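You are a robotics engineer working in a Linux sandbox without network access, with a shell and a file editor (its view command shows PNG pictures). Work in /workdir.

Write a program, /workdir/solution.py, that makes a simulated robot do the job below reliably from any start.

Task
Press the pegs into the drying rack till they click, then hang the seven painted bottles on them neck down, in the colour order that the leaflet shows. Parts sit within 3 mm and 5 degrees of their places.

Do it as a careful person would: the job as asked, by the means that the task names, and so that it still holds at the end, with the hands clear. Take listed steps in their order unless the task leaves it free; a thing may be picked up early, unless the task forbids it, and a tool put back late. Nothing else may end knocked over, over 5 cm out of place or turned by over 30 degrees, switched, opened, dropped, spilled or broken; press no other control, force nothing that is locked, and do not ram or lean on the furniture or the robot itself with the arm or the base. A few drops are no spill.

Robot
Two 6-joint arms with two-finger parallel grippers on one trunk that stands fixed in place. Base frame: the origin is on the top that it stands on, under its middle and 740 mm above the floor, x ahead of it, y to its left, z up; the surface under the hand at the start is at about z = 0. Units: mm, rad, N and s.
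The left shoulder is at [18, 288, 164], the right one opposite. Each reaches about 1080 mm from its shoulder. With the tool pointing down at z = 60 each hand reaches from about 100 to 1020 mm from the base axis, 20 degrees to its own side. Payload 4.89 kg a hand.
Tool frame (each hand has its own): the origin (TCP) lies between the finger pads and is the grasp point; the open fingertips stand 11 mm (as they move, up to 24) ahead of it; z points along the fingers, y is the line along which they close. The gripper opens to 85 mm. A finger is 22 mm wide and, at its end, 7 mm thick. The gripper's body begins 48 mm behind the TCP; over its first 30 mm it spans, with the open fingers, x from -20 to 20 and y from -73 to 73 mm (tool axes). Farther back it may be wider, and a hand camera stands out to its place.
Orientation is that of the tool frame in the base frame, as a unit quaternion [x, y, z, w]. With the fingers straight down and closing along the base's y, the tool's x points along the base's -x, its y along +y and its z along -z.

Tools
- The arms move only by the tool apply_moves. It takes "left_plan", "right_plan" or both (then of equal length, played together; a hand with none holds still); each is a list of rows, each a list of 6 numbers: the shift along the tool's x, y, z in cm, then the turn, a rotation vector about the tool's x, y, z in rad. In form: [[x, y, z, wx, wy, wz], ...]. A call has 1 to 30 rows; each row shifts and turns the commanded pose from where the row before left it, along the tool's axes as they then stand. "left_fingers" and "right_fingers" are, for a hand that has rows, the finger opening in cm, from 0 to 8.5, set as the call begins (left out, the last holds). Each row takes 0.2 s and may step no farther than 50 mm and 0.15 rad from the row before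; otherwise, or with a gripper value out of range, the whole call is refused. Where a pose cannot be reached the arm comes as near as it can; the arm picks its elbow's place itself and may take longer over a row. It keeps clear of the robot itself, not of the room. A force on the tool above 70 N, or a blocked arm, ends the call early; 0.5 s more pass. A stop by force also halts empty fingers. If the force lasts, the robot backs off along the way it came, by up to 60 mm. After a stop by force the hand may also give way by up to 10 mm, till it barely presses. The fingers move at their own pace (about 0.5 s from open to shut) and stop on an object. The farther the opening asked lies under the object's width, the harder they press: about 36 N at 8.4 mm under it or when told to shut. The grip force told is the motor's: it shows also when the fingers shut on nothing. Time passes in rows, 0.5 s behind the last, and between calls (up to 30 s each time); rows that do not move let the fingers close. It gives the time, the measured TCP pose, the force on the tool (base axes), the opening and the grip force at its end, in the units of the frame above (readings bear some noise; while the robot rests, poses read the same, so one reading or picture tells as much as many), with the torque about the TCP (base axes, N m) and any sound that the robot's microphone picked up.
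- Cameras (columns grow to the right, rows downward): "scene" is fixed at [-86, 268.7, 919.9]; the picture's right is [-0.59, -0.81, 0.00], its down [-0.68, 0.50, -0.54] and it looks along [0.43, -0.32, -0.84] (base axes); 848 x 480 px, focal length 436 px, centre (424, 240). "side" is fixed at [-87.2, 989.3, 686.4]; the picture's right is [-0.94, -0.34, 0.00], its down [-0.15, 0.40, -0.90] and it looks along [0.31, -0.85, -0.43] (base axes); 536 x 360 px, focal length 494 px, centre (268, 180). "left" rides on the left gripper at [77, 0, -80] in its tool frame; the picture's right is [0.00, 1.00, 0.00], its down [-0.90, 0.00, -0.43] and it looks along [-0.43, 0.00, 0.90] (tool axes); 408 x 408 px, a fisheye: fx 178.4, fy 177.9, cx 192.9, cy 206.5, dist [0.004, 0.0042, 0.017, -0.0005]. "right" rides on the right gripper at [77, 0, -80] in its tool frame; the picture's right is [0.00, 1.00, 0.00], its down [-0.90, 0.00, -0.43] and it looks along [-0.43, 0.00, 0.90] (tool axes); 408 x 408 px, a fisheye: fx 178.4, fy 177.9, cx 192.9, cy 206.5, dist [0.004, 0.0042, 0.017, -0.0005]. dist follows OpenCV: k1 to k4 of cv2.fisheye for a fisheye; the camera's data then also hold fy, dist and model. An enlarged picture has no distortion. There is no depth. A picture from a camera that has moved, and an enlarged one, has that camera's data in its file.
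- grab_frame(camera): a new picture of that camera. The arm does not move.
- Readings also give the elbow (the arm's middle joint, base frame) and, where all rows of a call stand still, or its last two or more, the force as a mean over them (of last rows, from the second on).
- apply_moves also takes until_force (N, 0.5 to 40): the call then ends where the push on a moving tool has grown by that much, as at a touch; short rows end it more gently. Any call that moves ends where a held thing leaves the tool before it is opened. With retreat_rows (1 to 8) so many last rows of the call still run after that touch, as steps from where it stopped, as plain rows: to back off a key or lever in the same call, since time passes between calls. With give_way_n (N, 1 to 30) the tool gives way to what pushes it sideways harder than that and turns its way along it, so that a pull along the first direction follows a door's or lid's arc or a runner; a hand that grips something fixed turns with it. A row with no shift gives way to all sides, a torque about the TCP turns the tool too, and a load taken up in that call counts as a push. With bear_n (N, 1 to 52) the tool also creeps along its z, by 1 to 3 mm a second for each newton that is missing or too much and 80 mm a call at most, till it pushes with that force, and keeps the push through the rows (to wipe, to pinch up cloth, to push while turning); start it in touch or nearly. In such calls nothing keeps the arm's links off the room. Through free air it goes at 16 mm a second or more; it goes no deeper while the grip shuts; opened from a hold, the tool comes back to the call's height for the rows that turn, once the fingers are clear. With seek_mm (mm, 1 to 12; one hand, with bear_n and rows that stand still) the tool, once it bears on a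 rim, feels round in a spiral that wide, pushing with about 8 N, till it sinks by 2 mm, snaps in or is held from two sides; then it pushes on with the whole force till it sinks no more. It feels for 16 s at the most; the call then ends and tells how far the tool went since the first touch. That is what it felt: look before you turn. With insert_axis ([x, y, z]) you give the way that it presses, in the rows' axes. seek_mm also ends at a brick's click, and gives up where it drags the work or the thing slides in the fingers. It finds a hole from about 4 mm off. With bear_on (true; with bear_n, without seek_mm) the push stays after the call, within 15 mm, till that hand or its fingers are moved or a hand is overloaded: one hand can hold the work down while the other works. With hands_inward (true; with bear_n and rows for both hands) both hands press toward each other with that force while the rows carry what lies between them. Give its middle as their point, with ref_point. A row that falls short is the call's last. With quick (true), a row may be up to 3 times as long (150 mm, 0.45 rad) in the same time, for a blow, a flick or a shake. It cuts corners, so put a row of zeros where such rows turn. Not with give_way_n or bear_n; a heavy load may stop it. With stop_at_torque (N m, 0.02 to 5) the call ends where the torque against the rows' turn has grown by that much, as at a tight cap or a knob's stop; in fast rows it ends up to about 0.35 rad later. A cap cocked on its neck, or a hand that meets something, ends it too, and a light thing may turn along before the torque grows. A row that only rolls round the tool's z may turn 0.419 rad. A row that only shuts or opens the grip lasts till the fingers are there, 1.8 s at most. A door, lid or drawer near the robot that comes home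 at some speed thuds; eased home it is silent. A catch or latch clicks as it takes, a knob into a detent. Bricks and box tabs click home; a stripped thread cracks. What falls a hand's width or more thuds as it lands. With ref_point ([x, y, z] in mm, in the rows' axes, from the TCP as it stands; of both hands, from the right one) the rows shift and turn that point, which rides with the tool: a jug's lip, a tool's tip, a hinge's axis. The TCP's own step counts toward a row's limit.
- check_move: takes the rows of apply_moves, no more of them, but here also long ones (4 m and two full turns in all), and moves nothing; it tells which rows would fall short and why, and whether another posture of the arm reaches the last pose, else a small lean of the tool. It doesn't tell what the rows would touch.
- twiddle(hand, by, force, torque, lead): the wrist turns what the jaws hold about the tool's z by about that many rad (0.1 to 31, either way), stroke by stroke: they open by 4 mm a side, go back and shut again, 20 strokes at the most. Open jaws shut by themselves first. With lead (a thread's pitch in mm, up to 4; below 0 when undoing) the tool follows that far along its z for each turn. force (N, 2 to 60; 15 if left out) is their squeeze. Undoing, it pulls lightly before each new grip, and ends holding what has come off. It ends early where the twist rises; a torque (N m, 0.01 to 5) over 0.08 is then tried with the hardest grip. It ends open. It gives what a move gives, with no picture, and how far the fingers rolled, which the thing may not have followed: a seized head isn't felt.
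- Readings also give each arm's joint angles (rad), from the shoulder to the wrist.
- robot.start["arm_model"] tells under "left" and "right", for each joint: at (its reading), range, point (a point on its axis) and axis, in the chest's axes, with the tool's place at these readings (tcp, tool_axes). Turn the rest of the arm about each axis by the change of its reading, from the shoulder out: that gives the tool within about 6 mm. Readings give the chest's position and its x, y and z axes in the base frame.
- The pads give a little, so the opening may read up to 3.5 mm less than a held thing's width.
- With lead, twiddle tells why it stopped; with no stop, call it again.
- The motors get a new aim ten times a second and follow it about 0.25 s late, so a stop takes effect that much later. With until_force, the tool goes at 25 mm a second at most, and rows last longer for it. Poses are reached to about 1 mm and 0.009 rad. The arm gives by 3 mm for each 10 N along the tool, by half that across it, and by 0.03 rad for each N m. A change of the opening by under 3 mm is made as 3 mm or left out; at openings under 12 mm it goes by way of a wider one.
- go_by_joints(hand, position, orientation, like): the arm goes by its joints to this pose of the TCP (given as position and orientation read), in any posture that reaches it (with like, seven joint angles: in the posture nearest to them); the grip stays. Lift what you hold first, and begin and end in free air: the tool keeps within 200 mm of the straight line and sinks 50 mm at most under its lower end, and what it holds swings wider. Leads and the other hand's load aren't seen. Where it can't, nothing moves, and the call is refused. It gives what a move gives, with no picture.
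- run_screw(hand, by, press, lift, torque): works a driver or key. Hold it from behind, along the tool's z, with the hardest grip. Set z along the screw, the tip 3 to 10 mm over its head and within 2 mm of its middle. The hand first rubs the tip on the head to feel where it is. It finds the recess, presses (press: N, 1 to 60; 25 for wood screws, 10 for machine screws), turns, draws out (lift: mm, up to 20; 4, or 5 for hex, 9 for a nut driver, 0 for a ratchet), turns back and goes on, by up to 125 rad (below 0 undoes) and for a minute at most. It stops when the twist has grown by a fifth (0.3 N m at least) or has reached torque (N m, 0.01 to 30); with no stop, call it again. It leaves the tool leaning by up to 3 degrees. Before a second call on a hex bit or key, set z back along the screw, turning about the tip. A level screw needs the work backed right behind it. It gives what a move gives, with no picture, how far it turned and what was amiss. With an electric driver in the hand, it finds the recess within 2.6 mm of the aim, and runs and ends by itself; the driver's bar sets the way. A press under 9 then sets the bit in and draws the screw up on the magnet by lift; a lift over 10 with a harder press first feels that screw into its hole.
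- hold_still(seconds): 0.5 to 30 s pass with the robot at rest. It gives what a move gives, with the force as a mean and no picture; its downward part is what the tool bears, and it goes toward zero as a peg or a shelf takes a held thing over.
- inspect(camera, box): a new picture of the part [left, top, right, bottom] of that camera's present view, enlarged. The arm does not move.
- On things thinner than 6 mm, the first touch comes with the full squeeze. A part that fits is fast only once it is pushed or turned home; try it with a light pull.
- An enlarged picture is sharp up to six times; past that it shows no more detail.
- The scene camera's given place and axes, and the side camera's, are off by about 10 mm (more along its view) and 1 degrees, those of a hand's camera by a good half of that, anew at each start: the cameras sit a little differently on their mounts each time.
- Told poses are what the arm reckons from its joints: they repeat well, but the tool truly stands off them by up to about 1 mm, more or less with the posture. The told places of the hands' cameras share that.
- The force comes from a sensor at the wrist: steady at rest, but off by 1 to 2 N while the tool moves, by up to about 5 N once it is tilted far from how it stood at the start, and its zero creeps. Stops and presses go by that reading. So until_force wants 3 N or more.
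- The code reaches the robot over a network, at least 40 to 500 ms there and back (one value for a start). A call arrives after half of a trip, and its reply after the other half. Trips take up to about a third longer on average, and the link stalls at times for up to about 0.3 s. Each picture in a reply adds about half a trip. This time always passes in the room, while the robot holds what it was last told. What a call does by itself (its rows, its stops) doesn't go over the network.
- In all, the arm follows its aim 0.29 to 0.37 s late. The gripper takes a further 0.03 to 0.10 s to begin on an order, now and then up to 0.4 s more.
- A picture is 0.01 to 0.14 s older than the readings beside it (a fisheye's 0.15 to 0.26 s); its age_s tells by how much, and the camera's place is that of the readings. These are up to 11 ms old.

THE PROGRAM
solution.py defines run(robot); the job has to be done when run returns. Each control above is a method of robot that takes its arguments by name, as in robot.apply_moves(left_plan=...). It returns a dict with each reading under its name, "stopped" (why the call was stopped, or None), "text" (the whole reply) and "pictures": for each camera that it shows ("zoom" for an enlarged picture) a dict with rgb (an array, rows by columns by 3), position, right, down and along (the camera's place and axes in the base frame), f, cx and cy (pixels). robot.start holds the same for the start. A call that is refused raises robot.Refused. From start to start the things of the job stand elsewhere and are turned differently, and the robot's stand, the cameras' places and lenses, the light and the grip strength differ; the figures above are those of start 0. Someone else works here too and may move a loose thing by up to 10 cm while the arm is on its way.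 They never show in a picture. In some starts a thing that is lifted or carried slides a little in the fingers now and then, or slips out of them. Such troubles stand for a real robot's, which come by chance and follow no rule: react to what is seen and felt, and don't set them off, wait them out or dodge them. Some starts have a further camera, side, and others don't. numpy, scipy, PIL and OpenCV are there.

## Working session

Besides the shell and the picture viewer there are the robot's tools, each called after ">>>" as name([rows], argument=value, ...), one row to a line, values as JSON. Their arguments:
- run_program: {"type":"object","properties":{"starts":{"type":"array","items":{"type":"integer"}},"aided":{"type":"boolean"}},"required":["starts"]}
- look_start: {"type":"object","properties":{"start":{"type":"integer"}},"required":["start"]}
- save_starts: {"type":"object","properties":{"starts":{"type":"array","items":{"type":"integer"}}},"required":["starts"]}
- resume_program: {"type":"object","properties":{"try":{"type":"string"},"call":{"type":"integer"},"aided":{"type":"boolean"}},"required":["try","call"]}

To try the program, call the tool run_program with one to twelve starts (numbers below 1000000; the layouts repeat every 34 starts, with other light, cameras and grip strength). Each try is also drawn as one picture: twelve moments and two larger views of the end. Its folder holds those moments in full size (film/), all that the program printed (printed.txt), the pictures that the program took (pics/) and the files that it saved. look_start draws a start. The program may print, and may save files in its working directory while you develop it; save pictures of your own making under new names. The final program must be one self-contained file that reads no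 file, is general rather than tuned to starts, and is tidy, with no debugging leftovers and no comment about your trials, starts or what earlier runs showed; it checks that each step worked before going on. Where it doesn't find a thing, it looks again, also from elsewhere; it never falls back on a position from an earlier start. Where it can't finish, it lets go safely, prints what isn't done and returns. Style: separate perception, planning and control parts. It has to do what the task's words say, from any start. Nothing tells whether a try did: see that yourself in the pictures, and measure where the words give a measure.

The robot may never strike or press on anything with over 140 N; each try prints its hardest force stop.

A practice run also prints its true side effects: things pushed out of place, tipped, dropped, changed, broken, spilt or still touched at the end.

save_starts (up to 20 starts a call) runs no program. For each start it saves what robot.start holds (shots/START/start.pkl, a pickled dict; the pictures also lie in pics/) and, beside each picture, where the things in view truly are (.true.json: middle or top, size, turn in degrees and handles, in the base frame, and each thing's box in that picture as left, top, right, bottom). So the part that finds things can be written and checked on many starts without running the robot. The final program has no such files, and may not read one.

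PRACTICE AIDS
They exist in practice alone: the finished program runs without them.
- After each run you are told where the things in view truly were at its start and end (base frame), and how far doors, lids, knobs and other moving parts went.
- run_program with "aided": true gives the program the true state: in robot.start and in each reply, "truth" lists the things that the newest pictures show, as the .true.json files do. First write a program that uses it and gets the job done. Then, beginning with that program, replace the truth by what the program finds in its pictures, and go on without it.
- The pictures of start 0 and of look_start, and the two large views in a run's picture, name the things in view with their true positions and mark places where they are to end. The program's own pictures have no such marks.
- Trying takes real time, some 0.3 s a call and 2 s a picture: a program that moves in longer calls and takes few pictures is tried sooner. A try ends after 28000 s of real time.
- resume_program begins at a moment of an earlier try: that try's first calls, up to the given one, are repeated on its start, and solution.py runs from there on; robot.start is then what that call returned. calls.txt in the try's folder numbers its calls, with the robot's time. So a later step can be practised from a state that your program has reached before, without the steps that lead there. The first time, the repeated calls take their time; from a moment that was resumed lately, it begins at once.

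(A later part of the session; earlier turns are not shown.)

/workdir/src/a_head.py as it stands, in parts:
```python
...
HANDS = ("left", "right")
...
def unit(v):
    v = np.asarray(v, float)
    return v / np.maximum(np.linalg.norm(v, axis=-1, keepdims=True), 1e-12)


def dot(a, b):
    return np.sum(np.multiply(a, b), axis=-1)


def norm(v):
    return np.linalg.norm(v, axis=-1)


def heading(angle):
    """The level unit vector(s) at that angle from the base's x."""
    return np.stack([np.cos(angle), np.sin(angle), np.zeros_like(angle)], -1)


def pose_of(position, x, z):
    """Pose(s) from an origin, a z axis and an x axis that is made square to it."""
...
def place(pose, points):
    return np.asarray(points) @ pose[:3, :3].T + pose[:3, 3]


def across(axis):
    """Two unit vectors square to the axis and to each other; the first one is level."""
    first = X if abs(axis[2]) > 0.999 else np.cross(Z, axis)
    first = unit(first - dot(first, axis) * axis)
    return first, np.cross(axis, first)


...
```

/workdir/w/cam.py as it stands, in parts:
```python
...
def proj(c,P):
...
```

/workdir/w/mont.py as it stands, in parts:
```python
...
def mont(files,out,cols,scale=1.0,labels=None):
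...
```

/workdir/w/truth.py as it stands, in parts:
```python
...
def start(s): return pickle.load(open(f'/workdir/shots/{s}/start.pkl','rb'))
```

```bash
cd /workdir; cat > src/b_parts.py <<'E'


# ======================================================================================
# The things of the job
# ======================================================================================

@dataclass(frozen=True)
class Shape:
    """A body of revolution, given as (height, radius) from its foot up."""

    name: str
    profile: tuple
    bore: float = 0.0

    @property
    def length(self):
        return self.profile[-1][0]

    @property
    def radius(self):
        return max(radius for _, radius in self.profile)

    def radius_at(self, height):
        return np.interp(height, *zip(*self.profile))


CORDIAL = Shape("cordial bottle", ((0, 21), (1, 23), (4, 24), (72, 24), (78, 23.4), (84, 21.2), (90, 18), (96, 15),
                                   (102, 12.6), (108, 11.5), (124, 11.5), (126, 12), (129, 12), (130, 11.2)), 9)
MINI = Shape("mini bottle", ((0, 17), (1, 19), (4, 20), (53, 20), (58, 19.5), (63, 18), (68, 15.6), (73, 13.2),
                             (78, 11.8), (82, 11.5), (94, 11.5), (96, 12), (99, 12), (100, 11.2)), 9)
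LONG_PEG = Shape("long peg", ((0, 3.5), (1.5, 5), (163.5, 5), (165, 3.5)))
SHORT_PEG = Shape("short peg", ((0, 3.5), (1.5, 5), (133.5, 5), (135, 3.5)))
BOTTLES = (CORDIAL, MINI)
PEGS = (LONG_PEG, SHORT_PEG)

RACK_SIZE = np.array([140.0, 300.0, 28.0])
HOLE_RADIUS, HOLE_DEPTH = 5.5, 20.0
# The places in the rack's frame (x toward the row of three), each row from the left, with what belongs there.
HOLES = np.array([[36, y, 0] for y in (70, 0, -70)] + [[-36, y, 0] for y in (105, 35, -35, -105)], float)
PEG_FOR = (LONG_PEG,) * 3 + (SHORT_PEG,) * 4
BOTTLE_FOR = (CORDIAL,) * 3 + (MINI,) * 4
BOARD_TOP = 9.0
HOLDER_TOP, HOLDER_FLOOR, HOLDER_WIDTH = 44.0, 12.0, 32.0


@dataclass(eq=False)
class Part:
    """A peg or a bottle: the middle of its foot, and the way from there to its other end."""

    shape: Shape
    foot: np.ndarray
    axis: np.ndarray
    colour: str = ""

    def point(self, height):
        return self.foot + np.multiply.outer(height, self.axis)

    @property
    def middle(self):
        return self.point(self.shape.length / 2)

    @property
    def end(self):
        return self.point(self.shape.length)

    @property
    def lying(self):
        return abs(self.axis[2]) < 0.7

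    def moved(self, pose):
        return replace(self, foot=place(pose, self.foot), axis=pose[:3, :3] @ self.axis)

    def reversed(self):
        return replace(self, foot=self.end, axis=-self.axis)

    def __str__(self):
        return f"{self.colour} {self.shape.name}".strip()
E
cat > src/d_plan.py <<'E'


# ======================================================================================
# Planning: the arms' kinematics and bulk, the room, and ways through it
# ======================================================================================

class Arm:
    """Kinematics of one arm. A joint vector holds its six moving joints; arrays of them work too."""

    MOVING = [0, 1, 3, 4, 5, 6]

    def __init__(self, model, chest):
        points, axes = np.array(model["point"]), np.array(model["axis"])
        self.base = points[0] + chest
        self.sense = np.sign(axes[0][2])
        self.limits = np.array(model["range"])[self.MOVING]
        inward = self.sense * axes[1]
        self.offsets = (points[[1, 3, 5]] - points[0]) @ inward
        self.upper = norm(np.cross(points[3] - points[1], inward))
        self.fore = norm(np.cross(points[4] - points[3], inward))
        self.wrist = abs(dot(points[6] - points[5], axes[5]))
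        self.hand = abs(dot(model["tcp"] - points[5], axes[6]))

    def skeleton(self, q):
        """The shoulder's axis, the elbow and wrist in the arm's plane, the wrist link's way, and the tool's pose."""
        q = np.asarray(q, float)
        ahead = heading(self.sense * q[..., 0])
        inward = self.sense * np.cross(Z, ahead)

        def leaning(angle):
            return np.sin(angle)[..., None] * ahead + np.cos(angle)[..., None] * Z

        pitch = q[..., 1] + q[..., 2] - q[..., 3]
        elbow = self.base + self.upper * leaning(q[..., 1])
        wrist = elbow + self.fore * leaning(q[..., 1] + q[..., 2])
        link = leaning(pitch + np.pi / 2)
        z = -leaning(pitch) * np.sin(q[..., 4:5]) + inward * np.cos(q[..., 4:5])
        x = -link * np.cos(q[..., 5:6]) - self.sense * np.cross(z, link) * np.sin(q[..., 5:6])
        tcp = wrist + self.offsets[2] * inward + self.wrist * link + self.hand * z
        return inward, elbow, wrist, link, pose_of(tcp, x, z)

    def pose(self, q):
        return self.skeleton(q)[-1]

    def joints(self, pose):
        """The elbow-up joint angles for a pose of the tool, with NaN where it is out of reach."""
        x, z = pose[..., :3, 0], pose[..., :3, 2]
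        centre = pose[..., :3, 3] - self.hand * z - self.base
        with np.errstate(invalid="ignore"):
            pan = np.arctan2(centre[..., 1], centre[..., 0])
            pan = pan - self.sense * np.arcsin(self.offsets[2] / norm(centre[..., :2]))
            ahead = heading(pan)
            bend = np.arccos(np.clip(self.sense * dot(z, np.cross(Z, ahead)), -1, 1))
            pitch = np.arctan2(-dot(z, ahead), -z[..., 2])
            link = np.cos(pitch)[..., None] * ahead - np.sin(pitch)[..., None] * Z
            wrist = centre - self.wrist * link
            out, up = dot(wrist, ahead), wrist[..., 2]
            elbow = np.arccos((out ** 2 + up ** 2 - self.upper ** 2 - self.fore ** 2) / (2 * self.upper * self.fore))
            lift = np.arctan2(out, up) - np.arctan2(self.fore * np.sin(elbow), self.upper + self.fore * np.cos(elbow))
            roll = np.arctan2(-self.sense * dot(x, np.cross(z, link)), -dot(x, link))
            q = np.stack([self.sense * pan, lift, elbow, lift + elbow - pitch, bend, roll], -1)
            middle = self.limits.mean(1)
            return (q - middle + np.pi) % (2 * np.pi) - np.pi + middle

    def ease(self, q):
        """How far (rad, roughly) a posture is from joint limits and singular postures; below 0 it is of no use."""
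        q = np.asarray(q, float)
        out = (self.upper * np.sin(q[..., 1]) + self.fore * np.sin(q[..., 1] + q[..., 2])
               + self.wrist * np.cos(q[..., 1] + q[..., 2] - q[..., 3]))
        limits = np.minimum(q - self.limits[:, 0], self.limits[:, 1] - q).min(-1) - 0.06
        worst = np.min([limits, q[..., 2] - 0.3, q[..., 4] - 0.3, np.pi - 0.3 - q[..., 4], (out - 90) / 150], 0)
        return np.nan_to_num(worst, nan=-1.0)


MOUNT, UPPER, FORE, WRIST, BODY, FINGER, LOAD = range(7)


def fingertip_reach(gap):
    """How far the fingertips stand ahead of the TCP at that opening."""
    return min(24.0, np.sqrt(57.2 ** 2 - (gap / 2 - 4.5) ** 2) - 32)


def hand_balls(gap, load=None):
    """Balls (x, y, z, radius, group) in the tool's frame that stand for the gripper and what it holds."""
    tip, half = fingertip_reach(gap), gap / 2
    balls = [(0, 0, z, 42, BODY) for z in (-125, -155, -185, -215, -245, -268)]
    balls += [(84, 0, -102, 21, BODY), (55, 0, -117, 11, BODY), (-42, 0, -99, 21, BODY), (-42, 0, -116, 21, BODY)]
    for side in (-1, 1):
        balls += [(0, side * 11, -68, 21, BODY), (0, side * 22, -88, 25, BODY)]
        knuckle, heel = np.array([half + 20, tip - 56]), np.array([54 + gap / 9, -64 - gap / 4])
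        for share in (0, 0.5, 1):
            y, z = knuckle + share * (heel - knuckle)
            balls += [(x, side * y, z, 13, BODY) for x in (-8, 8)]
        balls += [(x, side * (half + 7), tip - 47, 9, BODY) for x in (-7, 7)]
        balls += [(x, side * (half + 3.5), tip - 3.5, 3.6, FINGER) for x in (-7.5, 0, 7.5)]
        balls += [(x, side * (half + 6.5), tip - back, 6.6, FINGER) for x in (-5, 5) for back in (12, 22, 32)]
    if load is not None:
        for height in np.linspace(6, load.shape.length - 6, 9):
            balls.append((*load.point(height), max(load.shape.radius_at(height) + 1, 8), LOAD))
    return np.array(balls, float)


class Bulk:
    """One arm with its hand as a set of balls."""

    def __init__(self, arm, gap, load=None):
        self.arm, self.hand = arm, hand_balls(gap, load)
        shoulder, elbow, wrist = arm.offsets
        # Each row: share of the way to the elbow, of the forearm, mm inward, mm along the wrist link, mm up.
        links = [(0, 0, 0, 0, up, radius, MOUNT) for up, radius in ((-150, 80), (-100, 64), (-50, 64), (5, 66))]
        links += [(0, 0, inward, 0, 0, 62, MOUNT) for inward in np.linspace(50, shoulder + 18, 5)]
        links += [(share, 0, shoulder, 0, 0, 58 if share < 0.2 else 51, UPPER) for share in np.linspace(0.1, 0.9, 9)]
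        links += [(1, 0, inward, 0, 0, 64, UPPER) for inward in np.linspace(elbow + 15, shoulder + 15, 4)]
        links += [(1, share, elbow, 0, 0, 56 if share < 0.2 else 44, FORE) for share in np.linspace(0.1, 0.9, 9)]
        links += [(1, 1, inward, 0, 0, 45, FORE) for inward in np.linspace(elbow - 20, wrist - 45, 4)]
        links += [(1, 1, wrist, along, 0, 45, WRIST) for along in (-22, 15, 52)]
        self.links = np.array(links, float)
        self.radius = np.r_[self.links[:, 5], self.hand[:, 3]]
        self.group = np.r_[self.links[:, 6], self.hand[:, 4]].astype(int)

    def centres(self, q):
        """The balls' middles, as an array of postures by balls by 3."""
        inward, elbow, wrist, link, pose = self.arm.skeleton(np.atleast_2d(q))
        ways = np.stack([elbow - self.arm.base, wrist - elbow, inward, link, np.broadcast_to(Z, link.shape)], 1)
        hand = self.hand[:, :3] @ pose[:, :3, :3].transpose(0, 2, 1) + pose[:, None, :3, 3]
        return np.concatenate([self.arm.base + self.links[:, :5] @ ways, hand], 1)


def ball_gaps(centres, radius, others, other_radius):
    """For each ball of the first set, the gap to the nearest ball of the second."""
    squares = dot(centres, centres)[..., None] + dot(others, others)[..., None, :]
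    squares = squares - 2 * centres @ np.swapaxes(others, -1, -2)
    return (np.sqrt(np.maximum(squares, 0)) - other_radius).min(-1) - radius


def corner_distance(excess):
    """Signed distance to a box-like solid, from how far a point lies beyond each pair of its faces."""
    return norm(np.maximum(excess, 0)) + np.minimum(excess.max(-1), 0)


def box_distance(points, pose, half):
    return corner_distance(np.abs((points - pose[:3, 3]) @ pose[:3, :3]) - half)


def part_distance(points, part):
    offset = points - part.foot
    height = offset @ part.axis
    aside = np.sqrt(np.maximum(dot(offset, offset) - height ** 2, 0)) - part.shape.radius_at(height)
    return corner_distance(np.stack([aside, np.abs(height - part.shape.length / 2) - part.shape.length / 2], -1))


TRUNK = np.array([(0, 0, 25, 58), (0, 0, 75, 58), (35, 0, 105, 42), (-60, 0, 105, 52)]
                 + [(-0.36 * up, 0, 110 + up, 30) for up in range(0, 800, 35)], float)
CLUTTER_TOP = 105.0


@dataclass
class Room:
    """What an arm has to keep off: the table, parts, boxes (pose, half size), the trunk and the other arm."""

    parts: list
    boxes: list
    other: tuple = None

    def without(self, *parts):
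        return replace(self, parts=[part for part in self.parts if part not in parts])

    def distance(self, points):
        distance = points[..., 2]
        for pose, half in self.boxes:
            distance = np.minimum(distance, box_distance(points, pose, half))
        low = points[..., 2] < 330
        near, found = points[low], distance[low]
        for part in self.parts:
            found = np.minimum(found, part_distance(near, part))
        distance = distance.copy()
        distance[low] = found
        return distance


# The room that each group of balls is to have around it: in passing, and on the straight last stretch to a part.
PASSING = np.array([6.0, 25, 25, 25, 22, 22, 20])
WORKING = np.array([4.0, 12, 12, 12, 4, 0.5, -np.inf])


def slack(bulk, q, room, margins, target=None):
    """For each posture, how many mm the arm has to spare beyond its margins; below 0 it is too near to something.

    The target is a part that the fingers may touch, but not the rest of the hand."""
    q = np.atleast_2d(q)
    usable = np.isfinite(q).all(-1)
    centres, radius, group = bulk.centres(np.nan_to_num(q)), bulk.radius, bulk.group
    gaps = room.distance(centres) - radius
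    gaps[:, :4] = np.inf
    links = (group > MOUNT) & (group < BODY) if margins is WORKING else group > UPPER
    gaps[:, links] = np.minimum(gaps[:, links], centres[:, links, 2] - radius[links] - CLUTTER_TOP + margins[group[links]])
    if target is not None:
        body = group == BODY
        gaps[:, body] = np.minimum(gaps[:, body], part_distance(centres[:, body], target) - radius[body] + 6)
    spare = (gaps - margins[group]).min(1)
    outer, inner, hand, fore = group >= WRIST, group <= UPPER, group >= BODY, group == FORE
    hand &= np.r_[np.zeros(len(bulk.links), bool), bulk.hand[:, 2] > -170]
    own = [ball_gaps(centres[:, outer], radius[outer], centres[:, inner], radius[inner]).min(1) - 10,
           ball_gaps(centres[:, hand], radius[hand], centres[:, fore], radius[fore]).min(1) - 10,
           ball_gaps(centres[:, 9:], radius[9:], TRUNK[:, :3], TRUNK[:, 3]).min(1) - 12]
    if room.other is not None:
        others, other_radius, other_group = room.other
        apart = ball_gaps(centres, radius, others, other_radius + np.where(other_group < BODY, 18, 0))
        own.append((apart - np.maximum(margins[group], np.where(group == LOAD, -np.inf, 5))).min(1))
    return np.where(usable, np.min([spare] + own, 0), -1e3)


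JOINT_REACH = np.array([700.0, 700, 550, 380, 330, 110])


def travel(a, b):
    """A bound, in mm, on how far a part of the arm moves between two postures."""
    return norm((np.asarray(b) - a) * JOINT_REACH)


def postures_between(a, b, spacing=25.0):
    return np.linspace(a, b, int(travel(a, b) / spacing) + 2)


def find_way(bulk, start, goal, room, singular_too=False):
    """Postures from start to goal such that the straight joint moves between them are free, or None."""
    arm, random = bulk.arm, np.random.default_rng(0)
    ends = np.minimum(slack(bulk, [start, goal], room, PASSING), 0) - 0.5
    least_ease = -np.inf if singular_too else min(arm.ease(start), arm.ease(goal), 0) - 0.01

    def free(a, b):
        q = postures_between(a, b)
        if arm.ease(q).min() < least_ease:
            return False
        # An end that is tight for room may be left and reached just as tightly.
        allowed = np.minimum(ends[0] * np.clip(2 - travel(start, q) / 150, 0, 1),
                             ends[1] * np.clip(2 - travel(goal, q) / 150, 0, 1))
        return all((slack(bulk, q[part::3], room, PASSING) >= allowed[part::3]).all() for part in range(min(3, len(q))))

    def shortened(way):
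        for _ in range(2):
            dense = np.concatenate([np.linspace(a, b, 4)[:-1] for a, b in zip(way, way[1:])] + [way[-1:]])
            way, at = [dense[0]], 0
            while at < len(dense) - 1:
                at = next(i for i in range(len(dense) - 1, at, -1) if i == at + 1 or free(dense[at], dense[i]))
                way.append(dense[at])
            way = way[::-1]
        return way

    if free(start, goal):
        return [start, goal]
    trees = [[np.array(start)]], [[np.array(goal)]]
    for attempt in range(500):
        grown, other = trees[attempt % 2], trees[1 - attempt % 2]
        sample = start + random.random() * (goal - start) + random.normal(0, 0.25 + attempt / 500, 6)
        sample = np.clip(sample, arm.limits[:, 0] + 0.1, arm.limits[:, 1] - 0.1)
        branch = min(grown, key=lambda way: travel(way[-1], sample))
        sample = branch[-1] + (sample - branch[-1]) * min(1, 400 / travel(branch[-1], sample))
        if free(branch[-1], sample):
            grown.append(branch + [sample])
            meeting = min(other, key=lambda way: travel(way[-1], sample))
            if free(sample, meeting[-1]):
                way = grown[-1] + meeting[::-1]
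                return shortened(way[::-1] if attempt % 2 else way)
    return None
E
cat src/a_head.py src/b_parts.py src/d_plan.py > w/lib1.py
python3 - <<'E'
import sys; sys.path.insert(0,'w')
from lib1 import *; from truth import *; from cam import *; from mont import *
ims=[]
for s,cn in [(5,'scene'),(14,'scene'),(24,'scene'),(29,'scene'),(31,'scene'),(0,'scene')]:
    st=start(s); c=st['pictures'][cn]; im=c['rgb'][...,::-1].copy()
    balls=[TRUNK]
    for h in HANDS:
        a=Arm(st['arm_model'][h],np.array(st['chest position'])); b=Bulk(a,85)
        balls.append(np.c_[b.centres(np.array(st[h+'_joint angles'])[Arm.MOVING])[0],b.radius])
    for bs in balls:
        m=np.zeros(im.shape[:2],np.uint8)
        for x in bs:
            v=x[:3]-c['position']; d=norm(v)
            if v@c['along']<1.5*x[3]: continue
            u,w=across(unit(v)); t=np.linspace(0,6.28,24)[:,None]
            cv2.fillPoly(m,[proj(c,x[:3]+x[3]/np.sqrt(1-(x[3]/d)**2)*(np.cos(t)*u+np.sin(t)*w)).astype(np.int32)],1)
        cv2.drawContours(im,cv2.findContours(m,cv2.RETR_LIST,1)[0],-1,(0,0,255),1)
    ims.append(im)
mont(ims,'w/a.png',2,0.9)
E
```

```text
(no output)
```

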